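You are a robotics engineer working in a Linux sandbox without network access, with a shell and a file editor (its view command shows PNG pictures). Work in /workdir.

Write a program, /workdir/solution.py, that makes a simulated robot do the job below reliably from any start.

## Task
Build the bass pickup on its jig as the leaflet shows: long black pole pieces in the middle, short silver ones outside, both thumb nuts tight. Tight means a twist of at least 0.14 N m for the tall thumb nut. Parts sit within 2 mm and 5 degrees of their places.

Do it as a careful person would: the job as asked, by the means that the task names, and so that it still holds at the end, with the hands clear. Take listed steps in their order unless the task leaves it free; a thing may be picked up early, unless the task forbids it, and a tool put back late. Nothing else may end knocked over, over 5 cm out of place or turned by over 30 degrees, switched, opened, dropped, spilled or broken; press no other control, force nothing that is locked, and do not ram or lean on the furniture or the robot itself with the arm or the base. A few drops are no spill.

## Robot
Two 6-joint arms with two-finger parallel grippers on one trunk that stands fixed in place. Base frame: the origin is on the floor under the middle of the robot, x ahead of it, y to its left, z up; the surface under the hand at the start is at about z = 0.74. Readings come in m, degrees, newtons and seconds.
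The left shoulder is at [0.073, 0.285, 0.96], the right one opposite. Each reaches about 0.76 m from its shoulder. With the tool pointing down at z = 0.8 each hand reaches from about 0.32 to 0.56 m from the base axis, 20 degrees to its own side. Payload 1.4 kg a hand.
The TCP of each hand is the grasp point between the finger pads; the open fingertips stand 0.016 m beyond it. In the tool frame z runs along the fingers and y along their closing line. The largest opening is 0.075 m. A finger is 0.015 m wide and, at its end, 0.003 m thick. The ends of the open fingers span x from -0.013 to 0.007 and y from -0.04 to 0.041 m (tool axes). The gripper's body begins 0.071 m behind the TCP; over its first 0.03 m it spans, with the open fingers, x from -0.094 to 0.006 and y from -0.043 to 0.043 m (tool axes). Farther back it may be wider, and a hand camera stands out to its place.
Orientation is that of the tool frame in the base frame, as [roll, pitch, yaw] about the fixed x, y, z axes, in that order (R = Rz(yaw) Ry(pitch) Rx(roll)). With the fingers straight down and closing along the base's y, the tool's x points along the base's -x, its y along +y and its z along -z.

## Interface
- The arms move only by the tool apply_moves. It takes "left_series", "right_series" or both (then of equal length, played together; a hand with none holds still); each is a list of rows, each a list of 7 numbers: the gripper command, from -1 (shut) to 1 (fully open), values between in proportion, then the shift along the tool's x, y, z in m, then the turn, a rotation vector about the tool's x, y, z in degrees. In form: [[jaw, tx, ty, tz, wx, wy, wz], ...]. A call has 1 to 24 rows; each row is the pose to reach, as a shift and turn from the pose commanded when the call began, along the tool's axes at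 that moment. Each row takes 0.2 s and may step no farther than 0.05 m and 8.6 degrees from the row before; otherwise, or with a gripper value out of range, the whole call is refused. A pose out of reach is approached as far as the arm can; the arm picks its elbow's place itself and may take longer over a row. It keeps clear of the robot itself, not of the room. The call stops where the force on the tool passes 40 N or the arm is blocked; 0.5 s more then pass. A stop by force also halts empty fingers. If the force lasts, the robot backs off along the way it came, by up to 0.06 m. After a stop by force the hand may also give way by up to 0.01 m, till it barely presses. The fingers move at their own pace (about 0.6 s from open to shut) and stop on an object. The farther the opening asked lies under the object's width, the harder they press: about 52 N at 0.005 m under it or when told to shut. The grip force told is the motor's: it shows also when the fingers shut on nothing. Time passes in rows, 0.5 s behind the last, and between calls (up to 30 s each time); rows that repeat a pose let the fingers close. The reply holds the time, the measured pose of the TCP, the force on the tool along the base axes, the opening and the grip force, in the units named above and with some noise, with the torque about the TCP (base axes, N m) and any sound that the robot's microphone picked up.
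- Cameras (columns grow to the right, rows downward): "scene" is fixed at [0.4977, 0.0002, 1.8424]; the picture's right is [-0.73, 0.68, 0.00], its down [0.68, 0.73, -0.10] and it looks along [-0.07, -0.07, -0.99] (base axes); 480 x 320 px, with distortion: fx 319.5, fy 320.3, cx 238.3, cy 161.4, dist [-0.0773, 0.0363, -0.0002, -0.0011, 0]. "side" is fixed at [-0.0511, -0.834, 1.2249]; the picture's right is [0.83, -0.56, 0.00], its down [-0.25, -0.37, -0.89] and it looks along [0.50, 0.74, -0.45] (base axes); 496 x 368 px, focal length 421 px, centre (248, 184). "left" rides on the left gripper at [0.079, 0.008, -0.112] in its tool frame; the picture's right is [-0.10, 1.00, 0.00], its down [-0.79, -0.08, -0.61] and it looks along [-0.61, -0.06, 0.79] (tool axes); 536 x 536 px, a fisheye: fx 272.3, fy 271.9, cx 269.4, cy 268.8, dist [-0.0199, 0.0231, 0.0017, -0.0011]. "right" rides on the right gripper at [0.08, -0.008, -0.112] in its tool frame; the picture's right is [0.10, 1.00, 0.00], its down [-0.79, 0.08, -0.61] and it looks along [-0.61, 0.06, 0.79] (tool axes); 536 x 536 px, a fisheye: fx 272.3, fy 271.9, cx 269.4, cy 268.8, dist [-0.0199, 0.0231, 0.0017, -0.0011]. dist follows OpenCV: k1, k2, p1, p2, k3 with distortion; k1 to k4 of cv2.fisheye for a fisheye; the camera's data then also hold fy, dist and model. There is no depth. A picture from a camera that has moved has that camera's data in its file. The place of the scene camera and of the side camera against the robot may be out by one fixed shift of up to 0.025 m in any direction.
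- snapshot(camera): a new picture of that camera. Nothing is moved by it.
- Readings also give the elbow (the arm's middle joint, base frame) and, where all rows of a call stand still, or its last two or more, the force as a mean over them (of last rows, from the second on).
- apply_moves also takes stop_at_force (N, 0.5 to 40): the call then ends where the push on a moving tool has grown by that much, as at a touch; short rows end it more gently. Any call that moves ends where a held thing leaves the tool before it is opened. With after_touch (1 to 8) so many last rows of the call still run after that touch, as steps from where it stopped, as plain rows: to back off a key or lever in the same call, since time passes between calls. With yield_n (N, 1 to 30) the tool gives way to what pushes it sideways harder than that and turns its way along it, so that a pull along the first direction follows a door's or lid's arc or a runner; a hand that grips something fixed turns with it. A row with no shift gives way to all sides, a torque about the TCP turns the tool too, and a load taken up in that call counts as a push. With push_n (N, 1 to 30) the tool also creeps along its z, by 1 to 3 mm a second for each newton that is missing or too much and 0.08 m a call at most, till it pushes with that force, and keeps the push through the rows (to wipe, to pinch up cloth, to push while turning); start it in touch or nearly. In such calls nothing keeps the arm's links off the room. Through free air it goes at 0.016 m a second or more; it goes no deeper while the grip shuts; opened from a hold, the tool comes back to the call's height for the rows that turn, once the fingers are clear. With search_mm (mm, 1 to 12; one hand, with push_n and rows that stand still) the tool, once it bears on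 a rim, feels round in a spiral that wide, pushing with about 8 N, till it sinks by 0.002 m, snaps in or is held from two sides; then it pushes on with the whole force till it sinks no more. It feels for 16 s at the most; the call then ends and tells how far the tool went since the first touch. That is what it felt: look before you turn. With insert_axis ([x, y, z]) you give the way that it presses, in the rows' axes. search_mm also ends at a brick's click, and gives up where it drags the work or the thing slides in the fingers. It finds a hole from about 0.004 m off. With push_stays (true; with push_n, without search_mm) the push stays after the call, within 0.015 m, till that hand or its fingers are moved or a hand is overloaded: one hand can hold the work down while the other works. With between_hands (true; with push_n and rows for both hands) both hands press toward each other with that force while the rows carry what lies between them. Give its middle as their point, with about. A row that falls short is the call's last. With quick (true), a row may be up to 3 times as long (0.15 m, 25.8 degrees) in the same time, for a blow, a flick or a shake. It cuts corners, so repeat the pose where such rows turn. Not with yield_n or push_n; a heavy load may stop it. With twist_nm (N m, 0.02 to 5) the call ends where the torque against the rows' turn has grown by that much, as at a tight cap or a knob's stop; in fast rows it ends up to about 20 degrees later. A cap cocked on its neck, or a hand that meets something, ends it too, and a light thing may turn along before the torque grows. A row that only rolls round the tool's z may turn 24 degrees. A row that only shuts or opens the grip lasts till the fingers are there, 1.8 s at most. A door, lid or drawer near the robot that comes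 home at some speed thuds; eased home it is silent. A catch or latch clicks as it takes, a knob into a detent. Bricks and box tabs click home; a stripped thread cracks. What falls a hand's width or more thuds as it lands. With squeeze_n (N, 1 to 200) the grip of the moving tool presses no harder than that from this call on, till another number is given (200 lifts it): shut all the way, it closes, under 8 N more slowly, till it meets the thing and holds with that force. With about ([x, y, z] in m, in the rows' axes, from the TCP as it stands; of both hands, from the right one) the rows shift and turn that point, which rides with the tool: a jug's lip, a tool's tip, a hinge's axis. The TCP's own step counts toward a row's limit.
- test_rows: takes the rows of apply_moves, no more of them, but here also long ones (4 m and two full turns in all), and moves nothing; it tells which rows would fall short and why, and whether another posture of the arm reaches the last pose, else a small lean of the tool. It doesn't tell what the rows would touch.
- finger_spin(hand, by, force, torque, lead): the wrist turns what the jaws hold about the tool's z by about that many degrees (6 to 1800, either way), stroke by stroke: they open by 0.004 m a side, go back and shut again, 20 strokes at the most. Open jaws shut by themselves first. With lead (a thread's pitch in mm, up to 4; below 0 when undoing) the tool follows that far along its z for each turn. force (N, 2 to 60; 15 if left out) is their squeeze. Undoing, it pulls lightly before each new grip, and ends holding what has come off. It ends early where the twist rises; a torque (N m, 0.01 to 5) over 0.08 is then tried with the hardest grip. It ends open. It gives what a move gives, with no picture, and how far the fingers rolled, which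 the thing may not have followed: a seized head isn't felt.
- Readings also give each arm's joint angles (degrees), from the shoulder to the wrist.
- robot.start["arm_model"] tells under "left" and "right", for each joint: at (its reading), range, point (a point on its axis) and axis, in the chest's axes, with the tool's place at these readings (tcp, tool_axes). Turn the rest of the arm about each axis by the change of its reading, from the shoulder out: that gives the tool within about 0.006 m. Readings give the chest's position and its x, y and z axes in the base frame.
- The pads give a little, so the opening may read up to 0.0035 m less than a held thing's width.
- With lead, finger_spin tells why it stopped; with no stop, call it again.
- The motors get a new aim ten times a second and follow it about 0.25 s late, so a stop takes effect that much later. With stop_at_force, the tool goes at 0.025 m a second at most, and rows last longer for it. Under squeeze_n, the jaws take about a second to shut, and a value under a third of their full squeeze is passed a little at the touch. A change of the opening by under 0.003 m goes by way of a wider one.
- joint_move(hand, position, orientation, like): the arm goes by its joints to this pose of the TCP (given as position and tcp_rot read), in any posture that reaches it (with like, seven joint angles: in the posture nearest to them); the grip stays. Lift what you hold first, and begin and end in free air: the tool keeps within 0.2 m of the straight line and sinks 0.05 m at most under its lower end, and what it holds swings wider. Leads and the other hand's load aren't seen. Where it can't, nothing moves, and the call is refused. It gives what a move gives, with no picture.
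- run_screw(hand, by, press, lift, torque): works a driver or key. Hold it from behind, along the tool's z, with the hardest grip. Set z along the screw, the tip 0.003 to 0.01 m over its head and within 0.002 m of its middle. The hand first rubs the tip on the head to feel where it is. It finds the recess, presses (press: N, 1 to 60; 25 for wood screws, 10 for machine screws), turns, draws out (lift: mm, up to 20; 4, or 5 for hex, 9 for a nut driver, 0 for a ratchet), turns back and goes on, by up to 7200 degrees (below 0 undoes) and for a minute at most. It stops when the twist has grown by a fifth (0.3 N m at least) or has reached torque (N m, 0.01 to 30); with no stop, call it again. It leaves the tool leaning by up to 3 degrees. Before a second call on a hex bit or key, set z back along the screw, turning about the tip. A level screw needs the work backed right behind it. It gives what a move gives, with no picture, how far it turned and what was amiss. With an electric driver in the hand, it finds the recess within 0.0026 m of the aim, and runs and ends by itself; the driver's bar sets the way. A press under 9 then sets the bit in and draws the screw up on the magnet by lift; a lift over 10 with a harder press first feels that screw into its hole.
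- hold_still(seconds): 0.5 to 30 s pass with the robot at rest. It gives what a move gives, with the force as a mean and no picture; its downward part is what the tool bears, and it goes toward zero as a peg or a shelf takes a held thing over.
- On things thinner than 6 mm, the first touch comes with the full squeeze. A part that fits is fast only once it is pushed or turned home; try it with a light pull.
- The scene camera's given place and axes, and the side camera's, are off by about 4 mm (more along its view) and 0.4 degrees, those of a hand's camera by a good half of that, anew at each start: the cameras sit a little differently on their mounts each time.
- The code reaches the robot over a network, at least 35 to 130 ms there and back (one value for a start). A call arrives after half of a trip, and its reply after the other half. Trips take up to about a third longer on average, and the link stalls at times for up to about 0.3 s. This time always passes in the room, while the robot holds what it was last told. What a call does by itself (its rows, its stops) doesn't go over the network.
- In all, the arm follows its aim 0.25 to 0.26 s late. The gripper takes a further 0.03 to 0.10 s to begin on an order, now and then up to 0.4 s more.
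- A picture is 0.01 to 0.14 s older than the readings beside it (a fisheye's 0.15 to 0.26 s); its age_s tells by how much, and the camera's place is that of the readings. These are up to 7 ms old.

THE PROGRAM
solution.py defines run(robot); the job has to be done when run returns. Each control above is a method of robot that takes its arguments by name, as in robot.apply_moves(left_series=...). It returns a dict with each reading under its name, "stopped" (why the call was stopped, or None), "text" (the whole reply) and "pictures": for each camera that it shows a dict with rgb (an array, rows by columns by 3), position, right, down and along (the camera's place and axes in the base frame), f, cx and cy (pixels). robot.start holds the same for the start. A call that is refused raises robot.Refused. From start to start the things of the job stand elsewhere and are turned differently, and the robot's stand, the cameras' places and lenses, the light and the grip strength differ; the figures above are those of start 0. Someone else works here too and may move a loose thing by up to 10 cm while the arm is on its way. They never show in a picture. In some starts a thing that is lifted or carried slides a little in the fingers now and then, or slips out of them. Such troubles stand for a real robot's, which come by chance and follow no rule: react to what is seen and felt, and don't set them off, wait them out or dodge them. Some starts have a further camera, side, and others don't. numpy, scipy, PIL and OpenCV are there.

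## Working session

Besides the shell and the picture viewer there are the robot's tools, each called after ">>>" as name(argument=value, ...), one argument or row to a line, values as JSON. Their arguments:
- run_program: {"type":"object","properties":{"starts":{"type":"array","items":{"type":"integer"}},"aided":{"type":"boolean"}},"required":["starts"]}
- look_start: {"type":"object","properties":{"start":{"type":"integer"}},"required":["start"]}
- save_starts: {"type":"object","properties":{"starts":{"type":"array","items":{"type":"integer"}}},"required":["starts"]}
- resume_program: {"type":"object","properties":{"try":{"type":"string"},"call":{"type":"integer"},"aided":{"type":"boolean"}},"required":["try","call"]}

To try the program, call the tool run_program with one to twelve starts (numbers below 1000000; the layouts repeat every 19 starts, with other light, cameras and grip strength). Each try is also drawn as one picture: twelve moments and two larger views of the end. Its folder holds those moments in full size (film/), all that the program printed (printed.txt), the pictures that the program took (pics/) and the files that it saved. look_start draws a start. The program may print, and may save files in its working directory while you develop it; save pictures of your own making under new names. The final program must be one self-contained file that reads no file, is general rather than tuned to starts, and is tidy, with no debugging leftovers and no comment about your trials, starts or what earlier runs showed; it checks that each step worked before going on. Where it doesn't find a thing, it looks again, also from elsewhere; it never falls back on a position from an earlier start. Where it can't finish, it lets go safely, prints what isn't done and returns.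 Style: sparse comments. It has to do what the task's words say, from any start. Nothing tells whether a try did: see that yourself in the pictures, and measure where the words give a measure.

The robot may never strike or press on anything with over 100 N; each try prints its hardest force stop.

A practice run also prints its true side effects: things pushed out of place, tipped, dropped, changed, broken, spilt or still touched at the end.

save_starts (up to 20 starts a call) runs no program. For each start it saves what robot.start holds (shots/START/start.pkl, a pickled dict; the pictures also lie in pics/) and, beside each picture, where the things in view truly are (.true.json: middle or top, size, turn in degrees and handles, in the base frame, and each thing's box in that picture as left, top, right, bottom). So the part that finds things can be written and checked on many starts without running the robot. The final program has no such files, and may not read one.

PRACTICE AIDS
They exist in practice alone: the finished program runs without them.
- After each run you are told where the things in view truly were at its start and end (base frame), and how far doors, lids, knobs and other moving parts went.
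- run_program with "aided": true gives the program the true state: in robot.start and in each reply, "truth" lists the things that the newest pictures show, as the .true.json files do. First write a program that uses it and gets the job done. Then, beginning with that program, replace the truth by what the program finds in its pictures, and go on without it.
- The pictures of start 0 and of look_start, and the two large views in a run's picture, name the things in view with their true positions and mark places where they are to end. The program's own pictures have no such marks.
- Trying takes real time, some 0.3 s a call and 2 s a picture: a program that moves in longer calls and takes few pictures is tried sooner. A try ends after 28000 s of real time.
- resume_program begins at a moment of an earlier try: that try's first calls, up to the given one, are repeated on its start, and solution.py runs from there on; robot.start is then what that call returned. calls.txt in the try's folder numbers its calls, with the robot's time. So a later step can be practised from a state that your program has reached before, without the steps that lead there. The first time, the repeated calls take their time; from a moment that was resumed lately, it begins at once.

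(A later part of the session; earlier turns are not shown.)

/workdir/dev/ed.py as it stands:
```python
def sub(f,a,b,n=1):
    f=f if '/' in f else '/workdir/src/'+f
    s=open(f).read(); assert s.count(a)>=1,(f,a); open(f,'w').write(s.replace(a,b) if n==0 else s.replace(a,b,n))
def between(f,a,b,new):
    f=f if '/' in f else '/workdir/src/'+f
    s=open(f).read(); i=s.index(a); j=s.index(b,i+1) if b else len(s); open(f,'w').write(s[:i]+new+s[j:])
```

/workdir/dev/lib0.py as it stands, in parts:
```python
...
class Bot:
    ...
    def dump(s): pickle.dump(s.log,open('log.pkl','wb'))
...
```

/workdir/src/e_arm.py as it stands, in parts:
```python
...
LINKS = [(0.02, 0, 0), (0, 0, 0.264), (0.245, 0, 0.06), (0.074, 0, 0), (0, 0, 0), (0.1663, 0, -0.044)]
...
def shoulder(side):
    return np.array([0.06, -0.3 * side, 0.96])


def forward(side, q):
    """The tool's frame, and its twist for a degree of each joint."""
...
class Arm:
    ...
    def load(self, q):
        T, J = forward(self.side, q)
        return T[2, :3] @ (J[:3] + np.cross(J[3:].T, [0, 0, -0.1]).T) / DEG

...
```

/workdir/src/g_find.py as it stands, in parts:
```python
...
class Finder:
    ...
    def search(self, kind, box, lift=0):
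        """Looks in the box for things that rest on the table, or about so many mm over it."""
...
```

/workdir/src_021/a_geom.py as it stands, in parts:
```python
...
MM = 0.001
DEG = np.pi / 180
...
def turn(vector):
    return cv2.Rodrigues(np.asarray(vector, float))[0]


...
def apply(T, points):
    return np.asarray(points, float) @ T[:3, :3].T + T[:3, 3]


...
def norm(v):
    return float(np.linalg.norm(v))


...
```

```bash
cd /workdir; cat dev/aid.py dev/x4.py dev/x6.py dev/p13.py dev/pl.py dev/p12.py; cat dev/fake.py
```

```text
# ================================================================ development harness
import os, pickle, time, io, traceback
np.set_printoptions(precision=2, suppress=True, linewidth=170)
CALLS = [0]; T0 = time.time(); LAST = {}; NPIC = [0]; RECORD = [False]; QUIET = [False]; LIMIT = [6, 4200]
def trace(*a):
    with open('dbg.txt', 'a') as f:
        print('%4d' % CALLS[0], *[round(float(x), 2) if isinstance(x, float) else x for x in a], file=f)
Arm.__repr__ = lambda s: s.name
Grip.__repr__ = lambda g: '<%s w%.0f@%d p%.0f y%.0f o%.0f c%.1f>' % (g.arm.name, g.hold.style.width, g.hold.style.at[0], np.arcsin(-g.hold.G[2, 0]) / DEG, yaw_of(g.like), g.opening * 1e3, g.cost)
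Thing.__repr__ = lambda t: '%s(%.0f,%.0f,%.1f,%.0f,%.1f)' % (t.kind, *(t.T[:2, 3] * 1e3), (t.T[2, 3] - TABLE) * 1e3, yaw_of(t.T), tilt_of(t.T))
class Spy:
    def __init__(s, robot): s.r = robot; s.start = robot.start; s.Refused = robot.Refused
    def __getattr__(s, name):
        if name.startswith('__'): raise AttributeError(name)
        f = getattr(s.r, name)
        def call(**k):
            if time.time() - T0 > LIMIT[1]: raise SystemError('too long')
            r = f(**k); CALLS[0] += 1
            if RECORD[0]: os.makedirs('rec', exist_ok=True); pickle.dump((name, r), open('rec/%04d.pkl' % CALLS[0], 'wb'))
            if name == 'snapshot':
                flush(); LAST['truth'] = r.get('truth'); LAST['cam'] = k['camera']; LAST['call'] = CALLS[0]
            else:
                LAST['reply'] = r
                ex = [l for l in r['text'].split('\n') if not l.startswith(('left_', 'right_', 'chest', 'time_s', 'left joints', 'right joints'))]
                if ex or r['stopped']: trace('  !', name, r['stopped'], ex)
            return r
        return call
DRAW = []
def flush():
    if not DRAW: return
    os.makedirs('ov', exist_ok=True)
    view = DRAW[0][0]
    pickle.dump(([(kind, view.lens(apply(m.pose, m.outline.p)).astype(np.float32), getattr(m.outline, 'weight', np.zeros(len(m.outline.p))).astype(np.float16), m.quality) for _, kind, m in DRAW],
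                 cv2.imencode('.jpg', view.rgb.astype(np.uint8), [1, 95])[1]), open('ov/%04d.pkl' % LAST.get('call', 0), 'wb'))
    trace('   see', LAST.get('call'), LAST.get('cam')[0], ' '.join(LAST.pop('notes', [])))
    DRAW.clear()
_match, _observe = World.match, World.observe
def match(s, view, thing, *a, **k):
    r = _match(s, view, thing, *a, **k); LAST.setdefault('m', []).append(r); return r
def observe(s, view, thing, *a, **k):
    LAST['m'] = []; q = _observe(s, view, thing, *a, **k)
    if LAST['m'] and not QUIET[0]:
        i = int(np.argmin([abs(m[2].quality - q) for m in LAST['m']])); seen, _, m = LAST['m'][i]
        d = untwist(inv(seen.T) @ m.pose) / UNITS
        DRAW.append((view, thing.kind, m)); LAST.setdefault('notes', []).append('%s%s:%.2f(%.1f,%.1f)' % (thing.kind.replace(' ', ''), '*' * i, q, norm(d[:3]), norm(d[3:])))
    return q
World.match, World.observe = match, observe
_trace = trace
def trace(*a):
    if DRAW and a[0] != '   see': flush()
    _trace(*a)
    if a[0] == 'MISHAP':
        LIMIT[0] -= 1
        if LIMIT[0] < 0: raise SystemError('too many mishaps')
class Pick(pickle.Pickler):
    def persistent_id(s, o):
        if isinstance(o, Spy): return ('robot',)
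        if isinstance(o, type) and globals().get(o.__name__) is o: return ('g', o.__name__)
        if isinstance(o, Shape): return ('shape', [k for k, v in SHAPES.items() if v is o][0])
        if isinstance(o, Seat): return ('seat', [i for i, x in enumerate(SEATS) if x is o][0])
        if isinstance(o, View): return ('none',)
def checkpoint(*state):
    os.makedirs('ck', exist_ok=True)
    for a in state[0].arms: a.reply = {k: v for k, v in a.reply.items() if k not in ('pictures', 'truth', 'arm_model')}
    with open('ck/%04d.pkl' % CALLS[0], 'wb') as f: Pick(f).dump(state)
    trace('checkpoint')
def restore(robot, run, call):
    class U(pickle.Unpickler):
        def persistent_load(s, p): return {'robot': lambda: robot, 'g': lambda: globals()[p[1]], 'shape': lambda: SHAPES[p[1]], 'seat': lambda: SEATS[p[1]], 'none': lambda: None}[p[0]]()
    CALLS[0] = call
    return U(open('/workdir/runs/%s/ck/%04d.pkl' % (run, call), 'rb')).load()
KINDS = {'pickup base plate': 'plate', 'ferrite bar': 'bar', 'maple spacer': 'spacer', 'pickup coil': 'coil', 'short pole piece': 'short pole', 'long pole piece': 'long pole',
         'pickup shell': 'shell', 'tall thumb nut': 'nut', 'pickup parts board': 'tray', 'pole piece rack': 'rack'}
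_search_at = Bench.search_at
def search_at(s, point, kind):
    q = QUIET[0]; trace('search_at', point, kind); QUIET[0] = True; _search_at(s, point, kind); QUIET[0] = q
Bench.search_at = search_at
def logline(*v):
    with open('moves.txt', 'a') as f: print(*['%.3f' % x if not isinstance(x, str) else x for x in np.hstack(v[1:]).tolist()], v[0], file=f)
_nudge, _go = Arm.nudge, Arm.go
def nudge(s, change):
    q, d, b = s.q.copy(), s.drag(np.sign(change), s.extra), s.error[12:18].copy(); _nudge(s, change)
    logline('nudge', CALLS[0], s.side, bool(s.held), q, s.sent - q, d, s.q - q, change)
def go(s, *frames, **k):
    q = s.q.copy(); goals = [s.angles(T) for T in frames]; last = goals[-1] - (goals[-2] if len(goals) > 1 else q); d = s.drag(np.sign(last) * (np.abs(last) > .3))
    _go(s, *frames, **k); logline('go', CALLS[0], s.side, k.get('speed', 1), q, s.sent - q, d, s.q - q, last)
Arm.nudge, Arm.go = nudge, go
def start_number(): return int(os.getcwd().split('start')[-1].split('_')[0])
def keep_layout(job):
    if 'fake' not in os.getcwd(): pickle.dump([(t.kind, t.T) for t in job.world.things], open('layout.pkl', 'wb'))
def guarded(f):
    def run(robot):
        try: f(Spy(robot))
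        except Exception: trace(traceback.format_exc()); print(traceback.format_exc()[-600:])
        flush(); trace('cpu', time.process_time(), 'real', time.time() - T0)
    return run
def probe(job, arm, tool, high):
    if start_number() % 2: return
    arm.settle(tool(high, 0.5), (1.5, 1.5, 1.2, 3, 3, 9), 2); arm.play([arm.sent] * 4, 0.0); y0 = yaw_of(arm.T)
    for a in range(2, 31, 2):
        q = arm.angles(tool(high - a, 0)); r = arm.send([q] * 3)
        trace('probe', a, wrap(y0 - yaw_of(arm.T)), q - arm.q, arm.reply[arm.name + '_moment'], arm.width * 1e3)
        if r: break
    arm.play([arm.q] * 4, 0.036)
Job.probe = probe
@guarded
def run(robot):
    job = Job(robot); QUIET[0] = True
    job.survey(); QUIET[0] = False; trace('surveyed', job.world.things); keep_layout(job)
    for i, seat in enumerate(SEATS):
        checkpoint(job, i); job.fill(seat); trace('DONE', i, seat.kind)
    for arm in job.arms: job.park(arm)
def sample_body(job, robot):
    rng = np.random.default_rng(1); out = []
    for arm in job.arms:
        for a in job.arms: job.park(a)
        T0_ = frame((0.36, -0.3 * arm.side, 0.9), downward(0)); job.travel(arm, T0_); arm.play([arm.sent] * 2)
        back = inv(forward(arm.side, arm.sent)[0]); n = 0
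        while n < 170:
            r = rng.uniform(0.2, 0.56); T = frame(shoulder(arm.side) + [r, 0, rng.uniform(0.745, 0.98) - 0.96], downward(rng.uniform(-120, 120), rng.uniform(-50, 55)))
            q = inverse(arm.side, T)
            if np.minimum(q - LOWEST, HIGHEST - q).min() < 2: continue
            qs = list(np.linspace(arm.sent, q, 5)[1:]) + [np.r_[j1, q[1:]] for j1 in np.linspace(q[0] + 15, q[0] + 91, 20)]
            rows = [[1.0, *map(float, untwist(back @ forward(arm.side, x)[0]) / np.array([1] * 3 + [DEG] * 3))] for x in qs]
            try: text = robot.r.test_rows(**{arm.name + '_series': rows}); text = text if isinstance(text, str) else text['text']
            except robot.Refused as e: text = 'REFUSED %s' % e
            CALLS[0] += 1; out.append((arm.side, np.array(qs), text)); n += 1
        pickle.dump(out, open('body.pkl', 'wb'))
@guarded
def run(robot):
    pickle.dump(robot.start, open('start.pkl', 'wb')); RECORD[0] = True; LIMIT[:] = 4, 1500
    job = Job(robot); QUIET[0] = True; s = start_number()
    job.survey(); QUIET[0] = False; trace('surveyed', job.world.things); keep_layout(job)
    if s == 12: RECORD[0] = False; return sample_body(job, robot)
    if s in (10, 16): job.fill(SEATS[0]); trace('DONE plate')
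    for kind in LOOKS:
        n = len(job.world.all(kind))
        if n < LOOKS[kind].count:
            hidden = job.world.all(kind); trace('missing', kind, n)
            job.loose = lambda k: [t for t in job.world.all(k) if t not in hidden]
            try: job.find(kind)
            except Failure as e: trace('FAIL', e)
            del job.loose
    keep_layout(job); RECORD[0] = False; trace('all', job.world.things, time.time() - T0)
    for kind in ('coil', 'shell', 'bar'):
        seat = [x for x in SEATS if x.kind == kind][0]; goal = job.jig.T @ place(z=20) @ seat.T
        for attempt in range(4):
            try:
                job.recover()
                for t in job.world.all(kind):
                    P = Planner(job.world, job.arms, t); way = P.direct(t.T, goal)
                    if way and way.cost < 6: continue
                    st = P.staged(t.T, goal); trace('way', t, st and (st[1].take, st[1].put, st[2][:2, 3]))
                    if st: job.pick(t, st[1].take); job.lay_down(st[1].put, st[2] @ st[1].put.like); trace('MOVED', t)
                break
            except Mishap as m:
                trace('MISHAP', m)
                for arm in job.arms: arm.troubles.append((arm.ideal(arm.T), 1))
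from pl import *
for s,kind,x in ((0,'shell',.69),(3,'coil',.662),(3,'shell',.64),(8,'coil',.74),(10,'coil',.64),(4,'coil',.618),(11,'coil',.572),(11,'shell',.6),(11,'bar',.65),(1,'coil',.573),(9,'shell',.61)):
    job=load(s);t=min(job.world.all(kind),key=lambda t:abs(t.T[0,3]-x));out=[]
    for skew in (0,10,-10,15,-15,20,-20,30,-30,40,-40,50,-50,55,-55,60,-60):
        P=Planner(job.world,job.arms,t,skew);g=P.grips(P.start,False,3)
        if g:
            g=min(g,key=lambda g:g.cost+g.hold.style.cost);q=g.arm.ideal(P.start@g.like@g.hold.G)
            sweep=min(room_for(apply(t.T@place(yaw=skew*f),t.shape.rims[::3,:3]),np.zeros(len(t.shape.rims[::3])),P.others) for f in (.5,1))
            out.append('%d:%s tip%.0f J3=%.0f sweep%.0f'%(skew,g,g.hold.style.tip,q[2],sweep))
    print(s,t,*out[:7],sep='\n    ')
import pickle,os,sys,numpy as np
os.makedirs('/tmp/fake_start0',exist_ok=True);os.chdir('/tmp/fake_start0')
G={'__name__':'sol'};exec(open('/workdir/solution.py').read(),G);globals().update({k:v for k,v in G.items() if not k.startswith('__')})
class R:
    def __init__(s,n): s.start=pickle.load(open(f'/workdir/shots/{n%19}/start.pkl','rb'))
def load(s):
    job=Job(R(s))
    for kind,T in pickle.load(open('/workdir/dev/lay/%d.pkl'%(s%19),'rb')): job.world.add(kind,known(T),spread(.1,.1,.1,.1))
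    job.jig=job.world.all('jig')[0];return job
from pl import *
for s in map(int,sys.argv[1:]):
    job=load(s);out=[]
    for t in list(job.world.things):
        if t.kind not in STYLES or 'pole' in t.kind and t.T[2,3]>.743 and tilt_of(t.T)<20 or t.kind=='spacer': continue
        seat=[x for x in SEATS if x.kind==t.kind][0]
        goal=job.jig.T@(seat.T if t.kind in('plate','nut') else place(z=20)@seat.T)
        P=Planner(job.world,job.arms,t);way=P.direct(t.T,goal)
        if way and way.cost<4.5: continue
        st=P.staged(t.T,goal)
        print(s,t,'direct',way and (round(way.cost,1),way.take,way.put),'staged',st and (round(st[0],1),st[1].take,st[2][:2,3]))
# offline smoke test with a perfect robot that sees nothing
import pickle,os,sys,numpy as np
s=int(sys.argv[1]);os.makedirs(f'/tmp/fake_start{s}',exist_ok=True);os.chdir(f'/tmp/fake_start{s}');os.system('rm -rf dbg.txt ck ov')
G={'__name__':'sol'};exec(open('/workdir/solution.py').read(),G);globals().update({k:v for k,v in G.items() if not k.startswith('__')})
class R:
    class Refused(Exception):pass
    def __init__(s,n):
        s.start=pickle.load(open(f'/workdir/shots/{n%19}/start.pkl','rb'));s.T={h:read_pose(s.start,h) for h in SIDE};s.w={h:.075 for h in SIDE};s.t=0;s.winds=0;s.pics=0;s.calls=0;s.q={h:inverse(SIDE[h],s.T[h]) for h in SIDE};s.c=dict(s.q)
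    def apply_moves(s,**k):
        stopped=None;s.calls+=1
        for h in SIDE:
            rows=k.get(h+'_series')
            if not rows:continue
            assert len(rows)<=24;prev=np.eye(4)
            for r in rows:
                T=twist(np.r_[r[1:4],np.array(r[4:])*DEG]);d=untwist(inv(prev)@T);prev=T
                s.follow(h,s.T[h]@T,2)
                assert k.get('quick') or norm(d[:3])<=.05 and norm(d[3:])<=8.6*DEG,(d,rows)
            s.follow(h,s.T[h]@T,6);s.T[h]=s.T[h]@T;w=.0375*(1+rows[-1][0]);s.w[h]=max(w,s.hold[h]);s.t+=.2*len(rows)+.6
            if 'twist_nm' in k:
                s.winds+=1
                if s.winds>18: stopped='twist';s.T[h]=forward(SIDE[h],s.q[h])[0];s.c[h]=s.q[h]
        r={'stopped':stopped,'text':'time_s: 1','time_s':s.t}
        for h in SIDE:
            M=forward(SIDE[h],s.q[h])[0];r[h+'_position']=M[:3,3];r[h+'_tcp_rot']=Rotation.from_matrix(M[:3,:3]).as_euler('xyz',degrees=True);r[h+'_gripper_width']=s.w[h]
            r[h+'_joint angles']=np.insert(s.q[h],2,0);r[h+'_force']=[0,0,0];r[h+'_moment']=[0,0,.35*(s.winds>18)]
        return r
    def follow(s,h,T,n):
        g=inverse(SIDE[h],T)
        for _ in range(n): s.c[h]=s.c[h]+(g-s.c[h])*.6;s.q[h]=np.clip(s.q[h],s.c[h]-FRICTION*.85,s.c[h]+FRICTION*.85)
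    def joint_move(s,hand,position,orientation,like):
        s.T[hand]=frame(position,Rotation.from_euler("xyz",orientation,degrees=True).as_matrix());return s.apply_moves()
    def snapshot(s,camera):
        p=dict(s.start['pictures'][camera]);s.pics+=1
        if camera in SIDE:p['rgb']=p['rgb']*0+100
        return {'pictures':{camera:p},'truth':[]}
def survey(job):
    for kind,T in pickle.load(open('/workdir/dev/lay/%d.pkl'%(s%19),'rb')): job.world.add(kind,known(T),spread(.1,.1,.1,.1))
    job.jig=job.world.all('jig')[0]
    for arm in job.arms[::-1]: job.park(arm)
    for arm in job.arms:
        for yaw, distance in ((25, 0.36), (60, 0.33), (0, 0.33)): job.view_from(arm, (0.47, -0.05 * arm.side), yaw * arm.side, 0, distance)
        for spot, yaw, pitch, distance in TOUR:
            job.view_from(arm, np.array(spot) * [1, -arm.side] if spot else job.jig.centre, -yaw * arm.side, pitch, distance)
Job.survey=survey;World.observe=lambda *a,**k:0.7
_pick=Job.pick
def pick(job,thing,grip): r.hold[grip.arm.name]=grip.hold.style.width*MM;r.winds=0;_pick(job,thing,grip)
Job.pick=pick
r=R(s);r.hold={h:0 for h in SIDE};G['run'](r);print(s,'time',round(r.t),'calls',r.calls,'pics',r.pics)
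```

```bash
cd /workdir/dev; python3 - <<'E'
import pickle,collections,re
o=pickle.load(open('../runs/022_start12/body.pkl','rb'))
print(len(o))
for i in (0,1,2,3,200): print(o[i][0],o[i][1][3].round(0),o[i][2][:700]);print()
c=collections.Counter(re.sub(r'[\d\.\-]+','#',t)[:200] for _,_,t in o)
for k,v in c.most_common(12): print(v,k)
E
```

```text
340
-1 [-11.  21. 113.  49.  83.  68.] left hand would fall short: row 19, 20, 21, 22, 23, 24 (row 19: the arm would meet the robot's body; short by 0.021 m and 4.0 degrees; no clear posture reaches the last pose from here)

-1 [-3. 45. 96. 36. 96. 58.] left hand would fall short: row 16, 17, 18, 19, 20, 21, 22, 23, 24 (row 16: the arm would meet the robot's body; short by 0.013 m and 2.0 degrees; no clear posture reaches the last pose from here)

-1 [  6.  20.  93.  69.  92. -41.] left hand would fall short: row 24 (row 24: the arm would meet the robot's body; short by 0.015 m and 3.0 degrees; no clear posture reaches the last pose from here; it does with the tool turned by [11.0, 10.0, 1.0] degrees about the base axes)

-1 [ 19.  22. 120.  52. 107. -50.] left hand would fall short: row 11, 12, 13, 14, 15, 16, 17, 18, 19, 20, 21, 22, 23, 24 (row 11: the arm would meet the robot's body; short by 0.008 m and 2.0 degrees; no clear posture reaches the last pose from here)

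1 [-20.  61.  74.  64.  47.  64.] right hand would fall short: row 20, 21, 22, 23, 24 (row 20: the arm would meet the robot's body; short by 0.026 m and 4.0 degrees; no clear posture reaches the last pose from here)

75 every row is in reach
19 right hand would fall short: row #, #, #, #, #, #, # (row #: the arm would meet the robot's body; short by # m and # degrees; no clear posture reaches the last pose from here)
19 right hand would fall short: row #, #, #, #, #, # (row #: the arm would meet the robot's body; short by # m and # degrees; no clear posture reaches the last pose from here)
18 left hand would fall short: row #, #, #, #, #, #, #, # (row #: the arm would meet the robot's body; short by # m and # degrees; no clear posture reaches the last pose from here)
17 left hand would fall short: row #, #, #, #, #, # (row #: the arm would meet the robot's body; short by # m and # degrees; no clear posture reaches the last pose from here)
17 left hand would fall short: row #, #, #, #, # (row #: the arm would meet the robot's body; short by # m and # degrees; no clear posture reaches the last pose from here)
12 left hand would fall short: row #, #, #, #, #, #, #, #, #, # (row #: the arm would meet the robot's body; short by # m and # degrees; no clear posture reaches the last pose from here)
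12 left hand would fall short: row #, #, #, #, #, #, # (row #: the arm would meet the robot's body; short by # m and # degrees; no clear posture reaches the last pose from here)
12 right hand would fall short: row #, #, #, #, # (row #: the arm would meet the robot's body; short by # m and # degrees; no clear posture reaches the last pose from here)
11 left hand would fall short: row #, #, #, #, #, #, #, #, # (row #: the arm would meet the robot's body; short by # m and # degrees; no clear posture reaches the last pose from here)
9 left hand would fall short: row # (row #: the arm would meet the robot's body; short by # m and # degrees; no clear posture reaches the last pose from here; it does with the tool turned by [#, #, #] d
9 right hand would fall short: row #, #, #, #, #, #, #, #, # (row #: the arm would meet the robot's body; short by # m and # degrees; no clear posture reaches the last pose from here)
```

```bash
cd /workdir/dev; cat > body.py <<'E'
from pl import *
import re
o=pickle.load(open('/workdir/runs/022_start12/body.pkl','rb'))
ok=[];bad=[];other=collections.Counter()
for side,qs,t in o:
    m=re.search(r'\(row (\d+): ([^;]*);',t)
    if not m: ok+= [(side,q) for q in qs[3:]];continue
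    n=int(m.group(1))-1;other[m.group(2)]+=1
    ok+=[(side,q) for q in qs[3:n]]
    if 'body' in m.group(2) and n>3:
        d=re.search(r'short by ([\d.]+) m and ([\d.]+)',t)
        bad.append((side,qs[n],qs[n-1],float(d.group(2))))
print(other,len(ok),len(bad))
pickle.dump((ok,bad),open('/workdir/dev/body2.pkl','wb'))
def pts(side,q):
    axes = np.array([(0, 0, side), (0, 1, 0), (0, 1, 0), (0, 1, 0), (0, 0, -side), (side, 0, 0)], float)
    R, p, out = np.eye(3), shoulder(side), []
    for axis, angle, link in zip(axes, q - np.array([0, 0, 90, 0, 90, 0]), LINKS):
        R = R @ turn(axis * angle * DEG); p = p + R @ link; out.append(p*[1,-side,1])
    return np.array(out)
import matplotlib;matplotlib.use('Agg');import matplotlib.pyplot as plt
f,ax=plt.subplots(2,3,figsize=(16,10));ax=ax.ravel()
Q=np.array([b[1] for b in bad]);S=np.array([b[0] for b in bad]);P=np.array([pts(b[0],b[1]) for b in bad])
ax[0].scatter(Q[:,1],Q[:,0],c=Q[:,2]);ax[0].set_title('J1 vs J2')
ax[1].scatter(np.hypot(P[:,3,0]-.06,P[:,3,1]-.3),Q[:,0],c=S);ax[1].set_title('J1 vs wrist radius')
ax[2].scatter(P[:,1,0],P[:,1,1],c=P[:,1,2]);ax[2].set_title('elbow')
ax[3].scatter(P[:,2,0],P[:,2,1],c=P[:,2,2]);ax[3].set_title('j4')
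ax[4].scatter(P[:,3,0],P[:,3,1],c=P[:,3,2]);ax[4].set_title('wrist')
ax[5].scatter(P[:,5,0],P[:,5,1],c=P[:,5,2]);ax[5].set_title('tcp')
plt.tight_layout();plt.savefig('/workdir/v/a.png',dpi=70)
E
python3 body.py
```

```text
Counter({"the arm would meet the robot's body": 248, 'the arm would meet the other arm': 8, 'joint 6 at its end (1 is at the shoulder)': 4, 'joint 4 at its end (1 is at the shoulder)': 3, "the arm can't take that pose from this posture": 1, 'joint 4, 6 at its end (1 is at the shoulder)': 1}) 5209 246Traceback (most recent call last):
  File "/workdir/dev/body.py", line 21, in <module>
    import matplotlib;matplotlib.use('Agg');import matplotlib.pyplot as plt
    ^^^^^^^^^^^^^^^^^
ModuleNotFoundError: No module named 'matplotlib'
```

View /workdir/v/a.png

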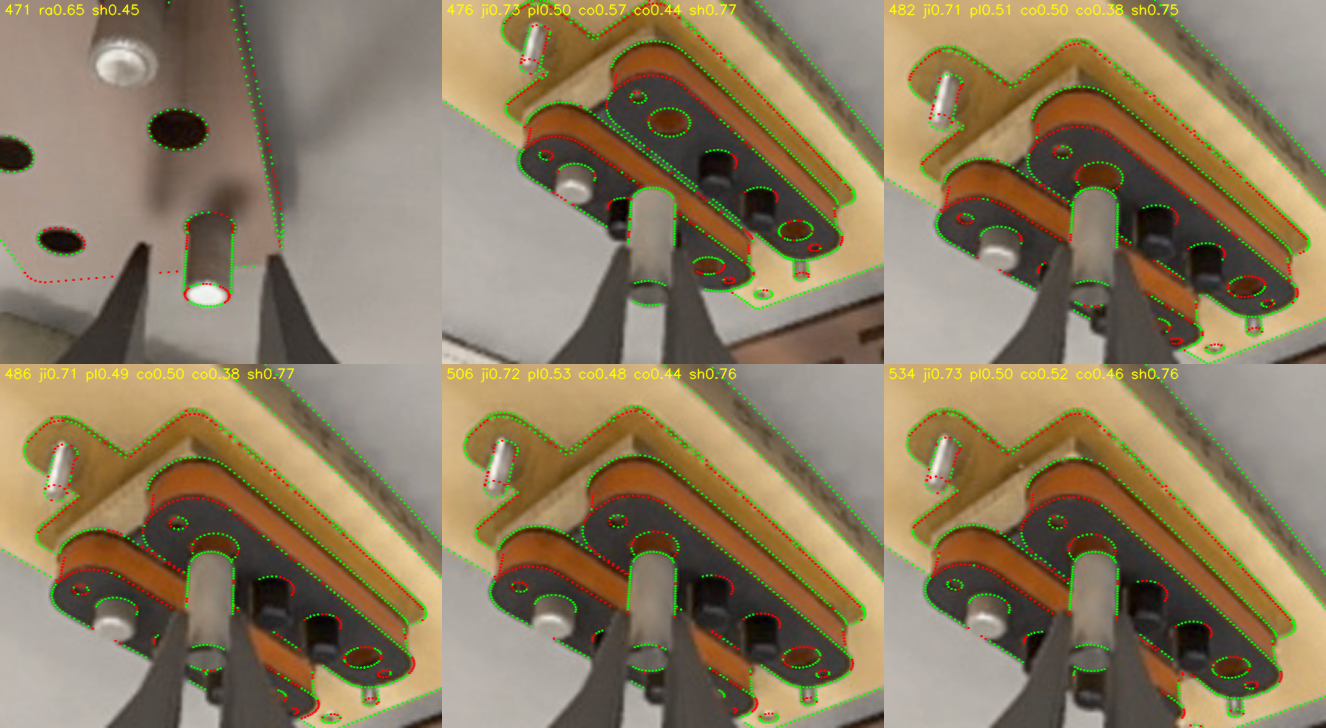

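```bash
cd /workdir/dev; sed -i '/^import matplotlib/,$d' body.py; cat >> body.py <<'E'
Q=np.array([b[1] for b in bad]);S=np.array([b[0] for b in bad]);P=np.array([pts(b[0],b[1]) for b in bad]);D=np.array([b[3] for b in bad])
im=np.full((800,1200,3),255,np.uint8)
def plot(k,x,y,c,name):
    ox,oy=(k%3)*400,(k//3)*400
    X=(x-x.min())/np.ptp(x)*340+30+ox;Y=370-(y-y.min())/np.ptp(y)*340+oy;C=cv2.applyColorMap(((c-c.min())/np.ptp(c)*255).astype(np.uint8)[None],cv2.COLORMAP_JET)[0]
    for a,b,cc in zip(X,Y,C): cv2.circle(im,(int(a),int(b)),3,cc.tolist(),-1)
    cv2.putText(im,'%s x%.2f..%.2f y%.2f..%.2f'%(name,x.min(),x.max(),y.min(),y.max()),(ox+5,oy+15),0,.42,(0,0,0))
plot(0,Q[:,1],Q[:,0]-D,Q[:,2],'J1/J2');plot(1,np.hypot(P[:,3,0]-.06,P[:,3,1]-.3),Q[:,0]-D,S,'J1/wr')
for k,j,n in ((2,1,'elbow'),(3,2,'j4'),(4,3,'wrist'),(5,5,'tcp')): plot(k,P[:,j,0],P[:,j,1],P[:,j,2],n)
cv2.imwrite('/workdir/v/a.png',im)
E
python3 body.py
```

```text
Counter({"the arm would meet the robot's body": 248, 'the arm would meet the other arm': 8, 'joint 6 at its end (1 is at the shoulder)': 4, 'joint 4 at its end (1 is at the shoulder)': 3, "the arm can't take that pose from this posture": 1, 'joint 4, 6 at its end (1 is at the shoulder)': 1}) 5209 246
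```

View /workdir/v/a.png

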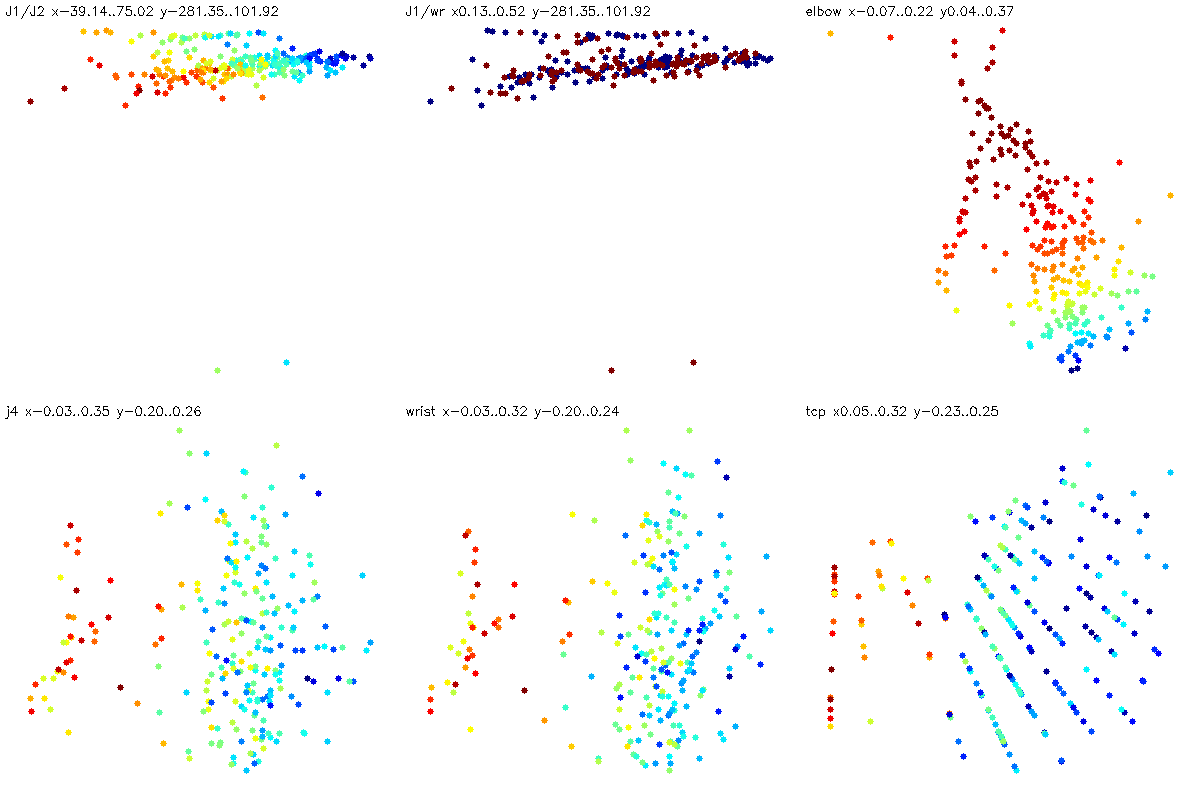

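```bash
cd /workdir/dev; cat > body3.py <<'E'
from pl import *
from scipy.optimize import differential_evolution as de
ok,bad=pickle.load(open('/workdir/dev/body2.pkl','rb'));bad=[b for b in bad if b[3]<20]
def pts(side,q):
    axes = np.array([(0, 0, side), (0, 1, 0), (0, 1, 0), (0, 1, 0), (0, 0, -side), (side, 0, 0)], float)
    R, p, out = np.eye(3), shoulder(side), []
    for axis, angle, link in zip(axes, q - np.array([0, 0, 90, 0, 90, 0]), LINKS):
        R = R @ turn(axis * angle * DEG); p = p + R @ link; out.append(p)
    T=forward(side,q)[0]
    return np.vstack([out[1],(out[1]+out[2])/2,out[2],out[3],apply(T,[(-.044,0,-.09),(0,0,0),(.06,0,-.112),(-.044,0,-.03)])])
names='elbow fore j4 wrist body tcp cam fing'.split()
B=np.array([pts(b[0],b[1]-np.eye(6)[0]*min(b[3],3)) for b in bad]);O=np.array([pts(*o) for o in ok[::2]])
for k,n in enumerate(names):
    i=np.argsort(-B[:,k,0])[:0];print(n,np.percentile(B[:,k,0],[5,25,50,75,95,100]).round(3))
def sd(P,v):
    q=np.stack([P[...,0]-v[0],np.abs(P[...,1])-v[1],P[...,2]-v[2]],-1)
    return (np.linalg.norm(np.maximum(q,0),axis=-1)+np.minimum(q.max(-1),0)-v[3:]).min(-1)
def cost(v): return np.minimum(np.abs(sd(B,v)),.03).mean()+np.minimum(np.maximum(-sd(O,v),0),.03).sum()/len(B)
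r=de(cost,[(0,.25),(0.02,.4),(.7,1.3)]+[(-.02,.13)]*8,maxiter=120,popsize=10,seed=0,tol=1e-4);v=r.x;print(v.round(3),r.fun)
print(np.percentile(sd(B,v),[1,5,25,50,75,95,99,100]).round(3),np.percentile(sd(O,v),[0,.5,1,5]).round(3))
q=np.stack([B[...,0]-v[0],np.abs(B[...,1])-v[1],B[...,2]-v[2]],-1);d=np.linalg.norm(np.maximum(q,0),axis=-1)+np.minimum(q.max(-1),0)-v[3:]
print(collections.Counter(names[k] for k in d.argmin(1)))
for i in np.argsort(-d.min(1))[:8]: print(bad[i][0],bad[i][1].round(0),bad[i][3],d[i].round(3),B[i,3].round(3))
E
time python3 body3.py
```

```text
elbow [0.04 0.09 0.13 0.15 0.19 0.23]
fore [0.04 0.14 0.17 0.2  0.25 0.29]
j4 [0.02 0.18 0.22 0.25 0.3  0.36]
wrist [0.02 0.19 0.22 0.25 0.29 0.33]
body [0.05 0.21 0.23 0.24 0.29 0.31]
tcp [0.07 0.18 0.21 0.25 0.3  0.33]
cam [0.02 0.14 0.2  0.24 0.3  0.34]
fing [0.07 0.2  0.23 0.24 0.32 0.34]
[ 0.21  0.3   0.89  0.02  0.09  0.   -0.02  0.02 -0.02 -0.01 -0.01] 0.011852578999324993
[-0.02 -0.02 -0.01  0.    0.01  0.06  0.1   0.1 ] [-0.03 -0.01 -0.    0.01]
Counter({'tcp': 91, 'body': 75, 'cam': 44, 'fing': 33, 'fore': 1})
1 [88. 27. 70. 78. 97. 56.] 3.0 [0.28 0.23 0.33 0.27 0.16 0.1  0.2  0.13] [0.09 0.1  1.15]
-1 [ 99.  22.  82.  58. 123.  58.] 4.0 [0.29 0.22 0.31 0.26 0.16 0.1  0.15 0.14] [ 0.02 -0.09  1.14]
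-1 [105. -21. 126.  53. 122.  53.] 4.0 [0.3  0.22 0.31 0.26 0.15 0.1  0.14 0.13] [0.02 0.1  1.13]
-1 [ 98.  -2. 109.  73.  87. -76.] 3.0 [0.31 0.23 0.32 0.26 0.15 0.09 0.2  0.11] [0.04 0.04 1.14]
-1 [ 98.  12. 101.  72. 143.  96.] 4.0 [0.3  0.21 0.28 0.23 0.14 0.09 0.11 0.13] [ 0.03 -0.02  1.1 ]
1 [ 96.  13.  95.  76.  91. -24.] 3.0 [0.3  0.23 0.31 0.25 0.14 0.09 0.2  0.1 ] [0.05 0.03 1.13]
-1 [102.  37.  62.  79. 133.  89.] 3.0 [0.25 0.2  0.29 0.24 0.14 0.09 0.12 0.12] [-0.01 -0.13  1.11]
1 [100. -12. 129.  43. 140.  64.] 1.0 [0.3  0.21 0.27 0.22 0.13 0.08 0.1  0.12] [ 0.02 -0.07  1.09]
real	0m56.057s
user	0m56.090s
sys	0m0.145s
```

```bash
cd /workdir/dev; cat > body4.py <<'E'
from pl import *
from scipy.optimize import differential_evolution as de
ok,bad=pickle.load(open('/workdir/dev/body2.pkl','rb'));bad=[b for b in bad if b[3]<20]
HP=np.array([(x,y,z) for x in (-94,6) for y in (-45,45) for z in (-60,-110)]+[(6,40,15),(6,-40,15),(-13,40,10),(-13,-40,10),(90,0,-112),(-44,0,-166)])*MM
def pts(side,q):
    T=forward(side,q)[0];return apply(T,HP)
B=np.array([pts(b[0],b[1]-np.eye(6)[0]*min(b[3],3)) for b in bad])
rows=[]
for b,P in zip(bad,B):
    k=P[:,0].argmin();rows.append((P[k,0],P[k,1]*-b[0],P[k,2],k,P[:,2].min(),*b[1]))
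rows=np.array(rows);rows=rows[np.argsort(-rows[:,0])]
np.set_printoptions(precision=3)
print(rows[:24]);print(np.histogram(rows[:,0],np.arange(-.04,.3,.02))[0])
E
python3 body4.py; grep -h "body" ../runs/021_start*/dbg.txt | cut -c1-260 | head
```

```text
[[  0.188  -0.056   0.814  12.      0.741  56.941  37.909 107.974  32.677 117.841  86.918]
 [  0.187  -0.095   0.844  12.      0.817  67.813  39.941  89.955  60.997 135.034 105.216]
 [  0.186   0.034   0.788  12.      0.747  55.412  27.324 131.082  34.753 129.381 110.228]
 [  0.186  -0.246   0.832   0.      0.742  71.913  66.776  51.117  54.175  86.056 -26.272]
 [  0.185   0.026   0.775  12.      0.752  58.263  31.266 126.483  39.309 135.391 113.316]
 [  0.185   0.028   0.81   12.      0.796  60.478  21.508 129.462  17.183 140.338  74.757]
 [  0.185   0.04    0.832   4.      0.766  67.125  60.726  80.153  77.782 105.856 -18.857]
 [  0.184  -0.003   0.821  12.      0.751  55.412  26.13  126.563  36.294 117.965 108.636]
 [  0.184  -0.123   0.799  12.      0.769  66.424  49.228  84.551  49.541 135.044  94.686]
 [  0.184   0.037   0.886   5.      0.803  59.285  16.96  138.844 -19.644  65.96  -22.987]
 [  0.184   0.1     0.863   1.      0.75   45.104  18.817 141.935  23.061  95.22  -53.773]
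 [  0.183  -0.097   0.794  12.      0.76   65.589  44.727  95.127  30.742 132.764  76.292]
 [  0.182   0.093   0.887   2.      0.768  33.453   3.739 156.862  -0.708  58.594 -54.911]
 [  0.182   0.2     0.814  12.      0.81   34.241  -2.441 168.01  -36.41  114.359  18.567]
 [  0.181  -0.133   0.809  12.      0.759  66.974  50.66   81.521  41.398 126.804  79.36 ]
 [  0.181   0.053   0.805  12.      0.794  58.857  18.499 135.131  17.958 141.994  79.371]
 [  0.181   0.133   0.809  12.      0.731  38.871  22.601 141.291  -4.348 105.719  35.991]
 [  0.181   0.076   0.815  12.      0.796  54.821  15.161 142.59  -15.512 124.476  36.16 ]
 [  0.181  -0.246   0.859   0.      0.749  68.539  63.881  56.513  41.486  71.666 -43.868]
 [  0.181  -0.043   0.852   2.      0.73   53.42   31.838 131.784 -10.411  57.91  -46.456]
 [  0.18    0.078   0.84    0.      0.748  45.601  13.402 145.892  14.209  81.71  -51.7  ]
 [  0.18   -0.053   0.825   6.      0.752  69.69   60.848  67.778  68.176  93.211 -10.507]
 [  0.18   -0.185   0.823   3.      0.745  72.307  75.021  43.823  83.485  97.794 -18.273]
 [  0.18    0.124   0.855   2.      0.731  25.989  25.36  144.521  12.268  44.421 -93.009]]
[14 19  2  2  1  3  9 27 13 48 79 24  0  0  0  0]
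 204   ! apply_moves None ["right hand out of reach, approached as far as the arm can: row 7 (row 7: the arm would meet the robot's body; short by 0.011 m and 1.0 degrees)"]
 206   ! apply_moves None ["right hand out of reach, approached as far as the arm can: row 1 (row 1: the arm would meet the robot's body; short by 0.016 m and 1.0 degrees)"]
 208   ! apply_moves None ["right hand out of reach, approached as far as the arm can: row 7 (row 7: the arm would meet the robot's body; short by 0.007 m and 0.0 degrees)"]
 210   ! apply_moves None ["right hand out of reach, approached as far as the arm can: row 1 (row 1: the arm would meet the robot's body; short by 0.016 m and 1.0 degrees)"]
 211   ! apply_moves None ["right hand out of reach, approached as far as the arm can: row 1 (row 1: the arm would meet the robot's body; short by 0.015 m and 1.0 degrees)"]
 212   ! apply_moves None ["right hand out of reach, approached as far as the arm can: row 1 (row 1: the arm would meet the robot's body; short by 0.016 m and 2.0 degrees)"]
 213   ! apply_moves None ["right hand out of reach, approached as far as the arm can: row 1 (row 1: the arm would meet the robot's body; short by 0.017 m and 2.0 degrees)"]
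 214   ! apply_moves None ["right hand out of reach, approached as far as the arm can: row 1 (row 1: the arm would meet the robot's body; short by 0.017 m and 2.0 degrees)"]
 215   ! apply_moves None ["right hand out of reach, approached as far as the arm can: row 1 (row 1: the arm would meet the robot's body; short by 0.016 m and 2.0 degrees)"]
 217   ! apply_moves None ["right hand out of reach, approached as far as the arm can: row 1 (row 1: the arm would meet the robot's body; short by 0.016 m and 2.0 degrees)"]
```

```bash
cd /workdir/dev; cat >> body4.py <<'E'
O=np.array([pts(*o) for o in ok]);B2=np.array([pts(b[0],b[1]) for b in bad])
for x0,z0,y0 in ((.19,.9,.33),(.19,.92,.33),(.19,.93,.35),(.195,.94,.36)):
    def c(P): return np.maximum(np.maximum(P[...,0]-x0,P[...,2]-z0),np.abs(P[...,1])-y0).min(-1)
    m=c(B)>0
    print(x0,z0,y0,'missed',m.sum(),'of them with x>.1',(m&(B[:,:,0].min(1)>.1)).sum(),'false',(c(O)<0).mean().round(3))
for b,P in zip(bad,B):
    if c(P)>0 and P[:,0].min()>.06: print(b[0],b[1].round(0),P[P[:,0].argmin()],P[:,2].min())
E
python3 body4.py | tail -n +26
```

```text
0.19 0.9 0.33 missed 28 of them with x>.1 0 false 0.128
0.19 0.92 0.33 missed 18 of them with x>.1 0 false 0.17
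0.19 0.93 0.35 missed 12 of them with x>.1 0 false 0.202
0.195 0.94 0.36 missed 8 of them with x>.1 0 false 0.24
```

```bash
cd /workdir/dev; cat >> body4.py <<'E'
print('---')
for k in range(14):
    m=(O[:,k,2]<.87)&(np.abs(O[:,k,1])<.27);r=rows[(rows[:,3]==k)&(rows[:,0]>.06)]
    print(k,HP[k],np.percentile(O[m,k,0],[0,.3,1]) if m.any() else '',len(r),np.percentile(r[:,0],[10,50,90]) if len(r) else '')
E
python3 body4.py | sed -n '/---/,$p'
```

```text
---
0 [-0.094 -0.045 -0.06 ] [0.114 0.164 0.182] 29 [0.141 0.161 0.178]
1 [-0.094 -0.045 -0.11 ] [0.161 0.166 0.186] 19 [0.123 0.171 0.178]
2 [-0.094  0.045 -0.06 ] [0.152 0.176 0.186] 14 [0.123 0.159 0.181]
3 [-0.094  0.045 -0.11 ] [0.153 0.157 0.175] 13 [0.144 0.161 0.173]
4 [ 0.006 -0.045 -0.06 ] [0.162 0.179 0.187] 1 [0.185 0.185 0.185]
5 [ 0.006 -0.045 -0.11 ] [0.175 0.192 0.198] 11 [0.153 0.164 0.177]
6 [ 0.006  0.045 -0.06 ] [0.167 0.178 0.185] 1 [0.18 0.18 0.18]
7 [ 0.006  0.045 -0.11 ] [0.17  0.184 0.189] 11 [0.15  0.165 0.179]
8 [0.006 0.04  0.015] [0.029 0.076 0.141] 12 [0.151 0.164 0.174]
9 [ 0.006 -0.04   0.015] [0.012 0.062 0.134] 10 [0.147 0.16  0.164]
10 [-0.013  0.04   0.01 ] [0.047 0.091 0.169] 0 
11 [-0.013 -0.04   0.01 ] [0.052 0.105 0.174] 0 
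12 [ 0.09   0.    -0.112] [0.161 0.168 0.176] 82 [0.092 0.146 0.182]
13 [-0.044  0.    -0.166] [0.211 0.215 0.223] 0 
```

```bash
cd /workdir; diff src_021/f_plan.py src/f_plan.py; cat dev/e32.py | head -60; grep -n "way\|grasp\|width\|MISHAP" runs/021_start8/dbg.txt | grep -A8 "w47" | cut -c1-200 | head -30;  grep -n "way\|grasp\|width\|MISHAP" runs/021_start3/dbg.txt | grep -A5 "w47\|w9@" | cut -c1-200 | head -30
```

```text
13c13
< ROUGH, IN_HOLES = 1.5, 4.0
---
> ROUGH = 1.5
18,19c18
<     "coil": [Style((0, 0), (0,), 20.7, 1.5, 0), Style((26, 0), (0, 180), 20.7, 1.5, ROUGH),
<              Style((0, 0), (90,), 47, 9, IN_HOLES)],
---
>     "coil": [Style((0, 0), (0,), 20.7, 1.5, 0), Style((26, 0), (0, 180), 20.7, 1.5, ROUGH), Style((0, 0), (0,), 20.7, 6, ROUGH)],
22,23c21
<     "shell": [Style((0, 0), (0,), 59.1, 7, 0), Style((30, 0), (0, 180), 59.1, 4, ROUGH),
<               Style((0, 16), (90, 270), 46.6, 18, IN_HOLES)],
---
>     "shell": [Style((0, 0), (0,), 59.1, 7, 0), Style((30, 0), (0, 180), 59.1, 4, ROUGH), Style((0, 0), (0,), 59.1, 13.5, ROUGH)],
27c25
< Grip = collections.namedtuple("Grip", "cost arm hold like opening")
---
> Grip = collections.namedtuple("Grip", "cost arm hold like opening skew", defaults=[0])
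92a91
>     cost = cost + arm.shunned(tools)
99,100c98,101
<     def __init__(self, world, arms, thing):
<         self.arms, self.kind, self.shape = arms, thing.kind, thing.shape
---
>     def __init__(self, world, arms, thing, skew=0):
>         """With a skew, the fingers come down askew, and turn the part by so many degrees as they close."""
>         self.arms, self.kind, self.shape, self.skew = arms, thing.kind, thing.shape, skew
>         self.actual, self.start = thing.T, thing.T @ place(yaw=skew)
102c103,104
<         self.holds, self.likes = list(holds(thing.kind)), likenesses(thing.kind)
---
>         self.holds = [hold for hold in holds(thing.kind) if not (skew and any(hold.style.at))]
>         self.likes = likenesses(thing.kind)
117c119
<         in_holes = hold.style.cost == IN_HOLES
---
>         skew = self.skew * (T is self.start)
122,123c124,125
<             for gap in (3.7,) if in_holes else (7, 4.5, 2.5 if seated else 3):
<                 opening = min(hold.style.width + 2 * gap, 75)
---
>             for gap in (7, 4.5, 2.5 if seated else 3)[:1 if skew else 3]:
>                 opening = 75 if skew else min(hold.style.width + 2 * gap, 75)
127c129
<                            room_for(points, need, [(self.shape, T)] * (not in_holes)) + 2,
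---
>                            room_for(points, need, [(self.shape, self.actual if skew else T)]) + (-1 if skew else 2),
131c133
<                     best = Grip(cost, arm, hold, self.likes[k], opening * MM)
---
>                     best = Grip(cost, arm, hold, self.likes[k], opening * MM, skew)
from ed import *
sub('f_plan.py','"at yaws width tip cost squeeze", defaults=[200])','"at yaws width tip cost")')
sub('f_plan.py','ROUGH, IN_HOLES = 1.5, 4.0','ROUGH = 1.5')
sub('f_plan.py',''',
             Style((0, 0), (90,), 47, 8.3, IN_HOLES, 7)]''',', Style((0, 0), (0,), 20.7, 6, ROUGH)]')
sub('f_plan.py',''',
              Style((0, 16), (90, 270), 46.6, 17.1, IN_HOLES, 12)]''',', Style((0, 0), (0,), 59.1, 13.5, ROUGH)]')
sub('f_plan.py','''Grip = collections.namedtuple("Grip", "cost arm hold like opening")''','''Grip = collections.namedtuple("Grip", "cost arm hold like opening skew", defaults=[0])''')
between('f_plan.py','    def __init__(self, world, arms, thing):','    def efforts(','''    def __init__(self, world, arms, thing, skew=0):
        """With a skew, the fingers come down askew, and turn the part by so many degrees as they close."""
        self.arms, self.kind, self.shape, self.skew = arms, thing.kind, thing.shape, skew
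        self.actual, self.start = thing.T, thing.T @ place(yaw=skew)
        self.others = [(t.shape, t.T) for t in world.things if t is not thing]
        self.holds = [hold for hold in holds(thing.kind) if not (skew and any(hold.style.at))]
        self.likes = likenesses(thing.kind)
        self.G = self.likes @ np.array([hold.G for hold in self.holds])[:, None]
        self.costs = np.array([hold.style.cost for hold in self.holds])

''')
between('f_plan.py','        in_holes = hold','        return best','''        skew = self.skew * (T is self.start)
        for k in np.argsort(efforts):
            if efforts[k] >= (best.cost if best else np.inf):
                break
            tool = off_table(T @ self.G[h, k])[0]
            for gap in (7, 4.5, 2.5 if seated else 3)[:1 if skew else 3]:
                opening = 75 if skew else min(hold.style.width + 2 * gap, 75)
                points, need = hand_points(opening)
                points = apply(tool, points)
                room = min(room_for(points + UP * 1.5 * MM, need, self.others),
                           room_for(points, need, [(self.shape, self.actual if skew else T)]) + (-1 if skew else 2),
                           (points[:, 2] - TABLE - need).min() / MM + 3.3)
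                cost = efforts[k] + (max(0, 4 - room) / 2.5) ** 2 + (7 - gap) / (15 if seated else 5)
                if room > 0.8 and (not best or cost < best.cost):
                    best = Grip(cost, arm, hold, self.likes[k], opening * MM, skew)
                if room >= 4:
                    break
''')
429: 533 way coil(740,237,-0.1,84,0.2) <left w47@0 p50 y180 o54 c3.9> <left w47@0 p50 y180 o54 c2.3> (array([0.56, 0.35]), np.float64(150.0))
434: 542 grasp [ 0.5   0.24 -0.51 -0.67 -0.05 -0.36]
435: 543 width 46.6
439: 553 way coil(559,351,0.0,-31,0.1) <left w21@0 p50 y0 o35 c1.6> <left w21@0 p50 y180 o35 c3.4> False
444: 561 grasp [ 0.23 -0.51  0.76 -0.41 -0.49 -0.01]
445: 562 width 20.0
578: 721 MISHAP the coil does not go into its seat
581: 729 way coil(456,22,0.1,-91,0.1) <left w21@0 p50 y0 o35 c1.6> <left w21@0 p50 y180 o35 c3.3> False
586: 737 grasp [ 0.85 -1.09  0.68 -0.67 -0.78 -0.52]
149: 178 way coil(662,196,-0.2,62,0.1) <left w47@0 p40 y180 o54 c2.2> <left w47@0 p40 y180 o54 c1.7> (array([0.46, 0.2 ]), np.float64(90.0))
154: 188 grasp [ 0.8  -0.1  -0.34  0.19 -0.13  0.61]
155: 189 width 0.0
156: 191 MISHAP the fingers missed the coil
159: 196 way coil(666,193,0.0,61,0.1) <left w47@0 p40 y180 o54 c2.3> <left w47@0 p40 y180 o54 c1.7> (array([0.46, 0.2 ]), np.float64(90.0))
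164: 205 grasp [-0.19 -0.11 -0.86  0.26  0.13  0.35]
165: 206 width 0.0
166: 208 MISHAP the fingers missed the coil
169: 213 way coil(668,190,0.0,62,0.1) <left w47@0 p40 y180 o54 c2.3> <left w47@0 p40 y180 o54 c1.7> (array([0.46, 0.2 ]), np.float64(90.0))
174: 222 grasp [ 0.06  0.    0.34  0.16  0.68 -0.05]
175: 223 width 0.0
176: 225 MISHAP the fingers missed the coil
179: 230 way coil(682,195,0.1,63,0.1) <left w47@0 p40 y180 o54 c2.7> <left w47@0 p40 y180 o54 c1.7> (array([0.46, 0.2 ]), np.float64(90.0))
184: 239 grasp [-0.67 -0.2   0.53 -0.56  0.46 -0.47]
185: 240 width 0.0
186: 242 MISHAP the fingers missed the coil
189: 247 way coil(684,191,0.0,62,0.2) <left w47@0 p45 y180 o54 c2.5> <left w47@0 p45 y180 o54 c2.0> (array([0.46, 0.2 ]), np.float64(90.0))
195: 258 grasp [ 0.43 -0.29 -0.07 -0.43  0.5  -0.27]
196: 259 width 0.3
197: 261 MISHAP the fingers missed the coil
200: 266 way coil(703,205,0.0,65,0.1) <left w47@0 p45 y180 o54 c3.1> <left w47@0 p45 y180 o54 c2.0> (array([0.46, 0.2 ]), np.float64(90.0))
205: 275 grasp [ 0.47 -0.37 -0.17  0.26  0.75  0.23]
206: 276 width 0.0
207: 278 MISHAP the fingers missed the coil
210: 283 way coil(707,204,0.0,65,0.1) <left w47@0 p45 y180 o54 c3.2> <left w47@0 p45 y180 o54 c2.0> (array([0.46, 0.2 ]), np.float64(90.0))
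215: 292 grasp [-0.87  0.65 -0.27 -0.09  0.49 -0.01]
216: 293 width 0.0
217: 295 MISHAP the fingers missed the coil
223:    self.pick(thing, way.take)
239:    trace("MISHAP", mishap)
```

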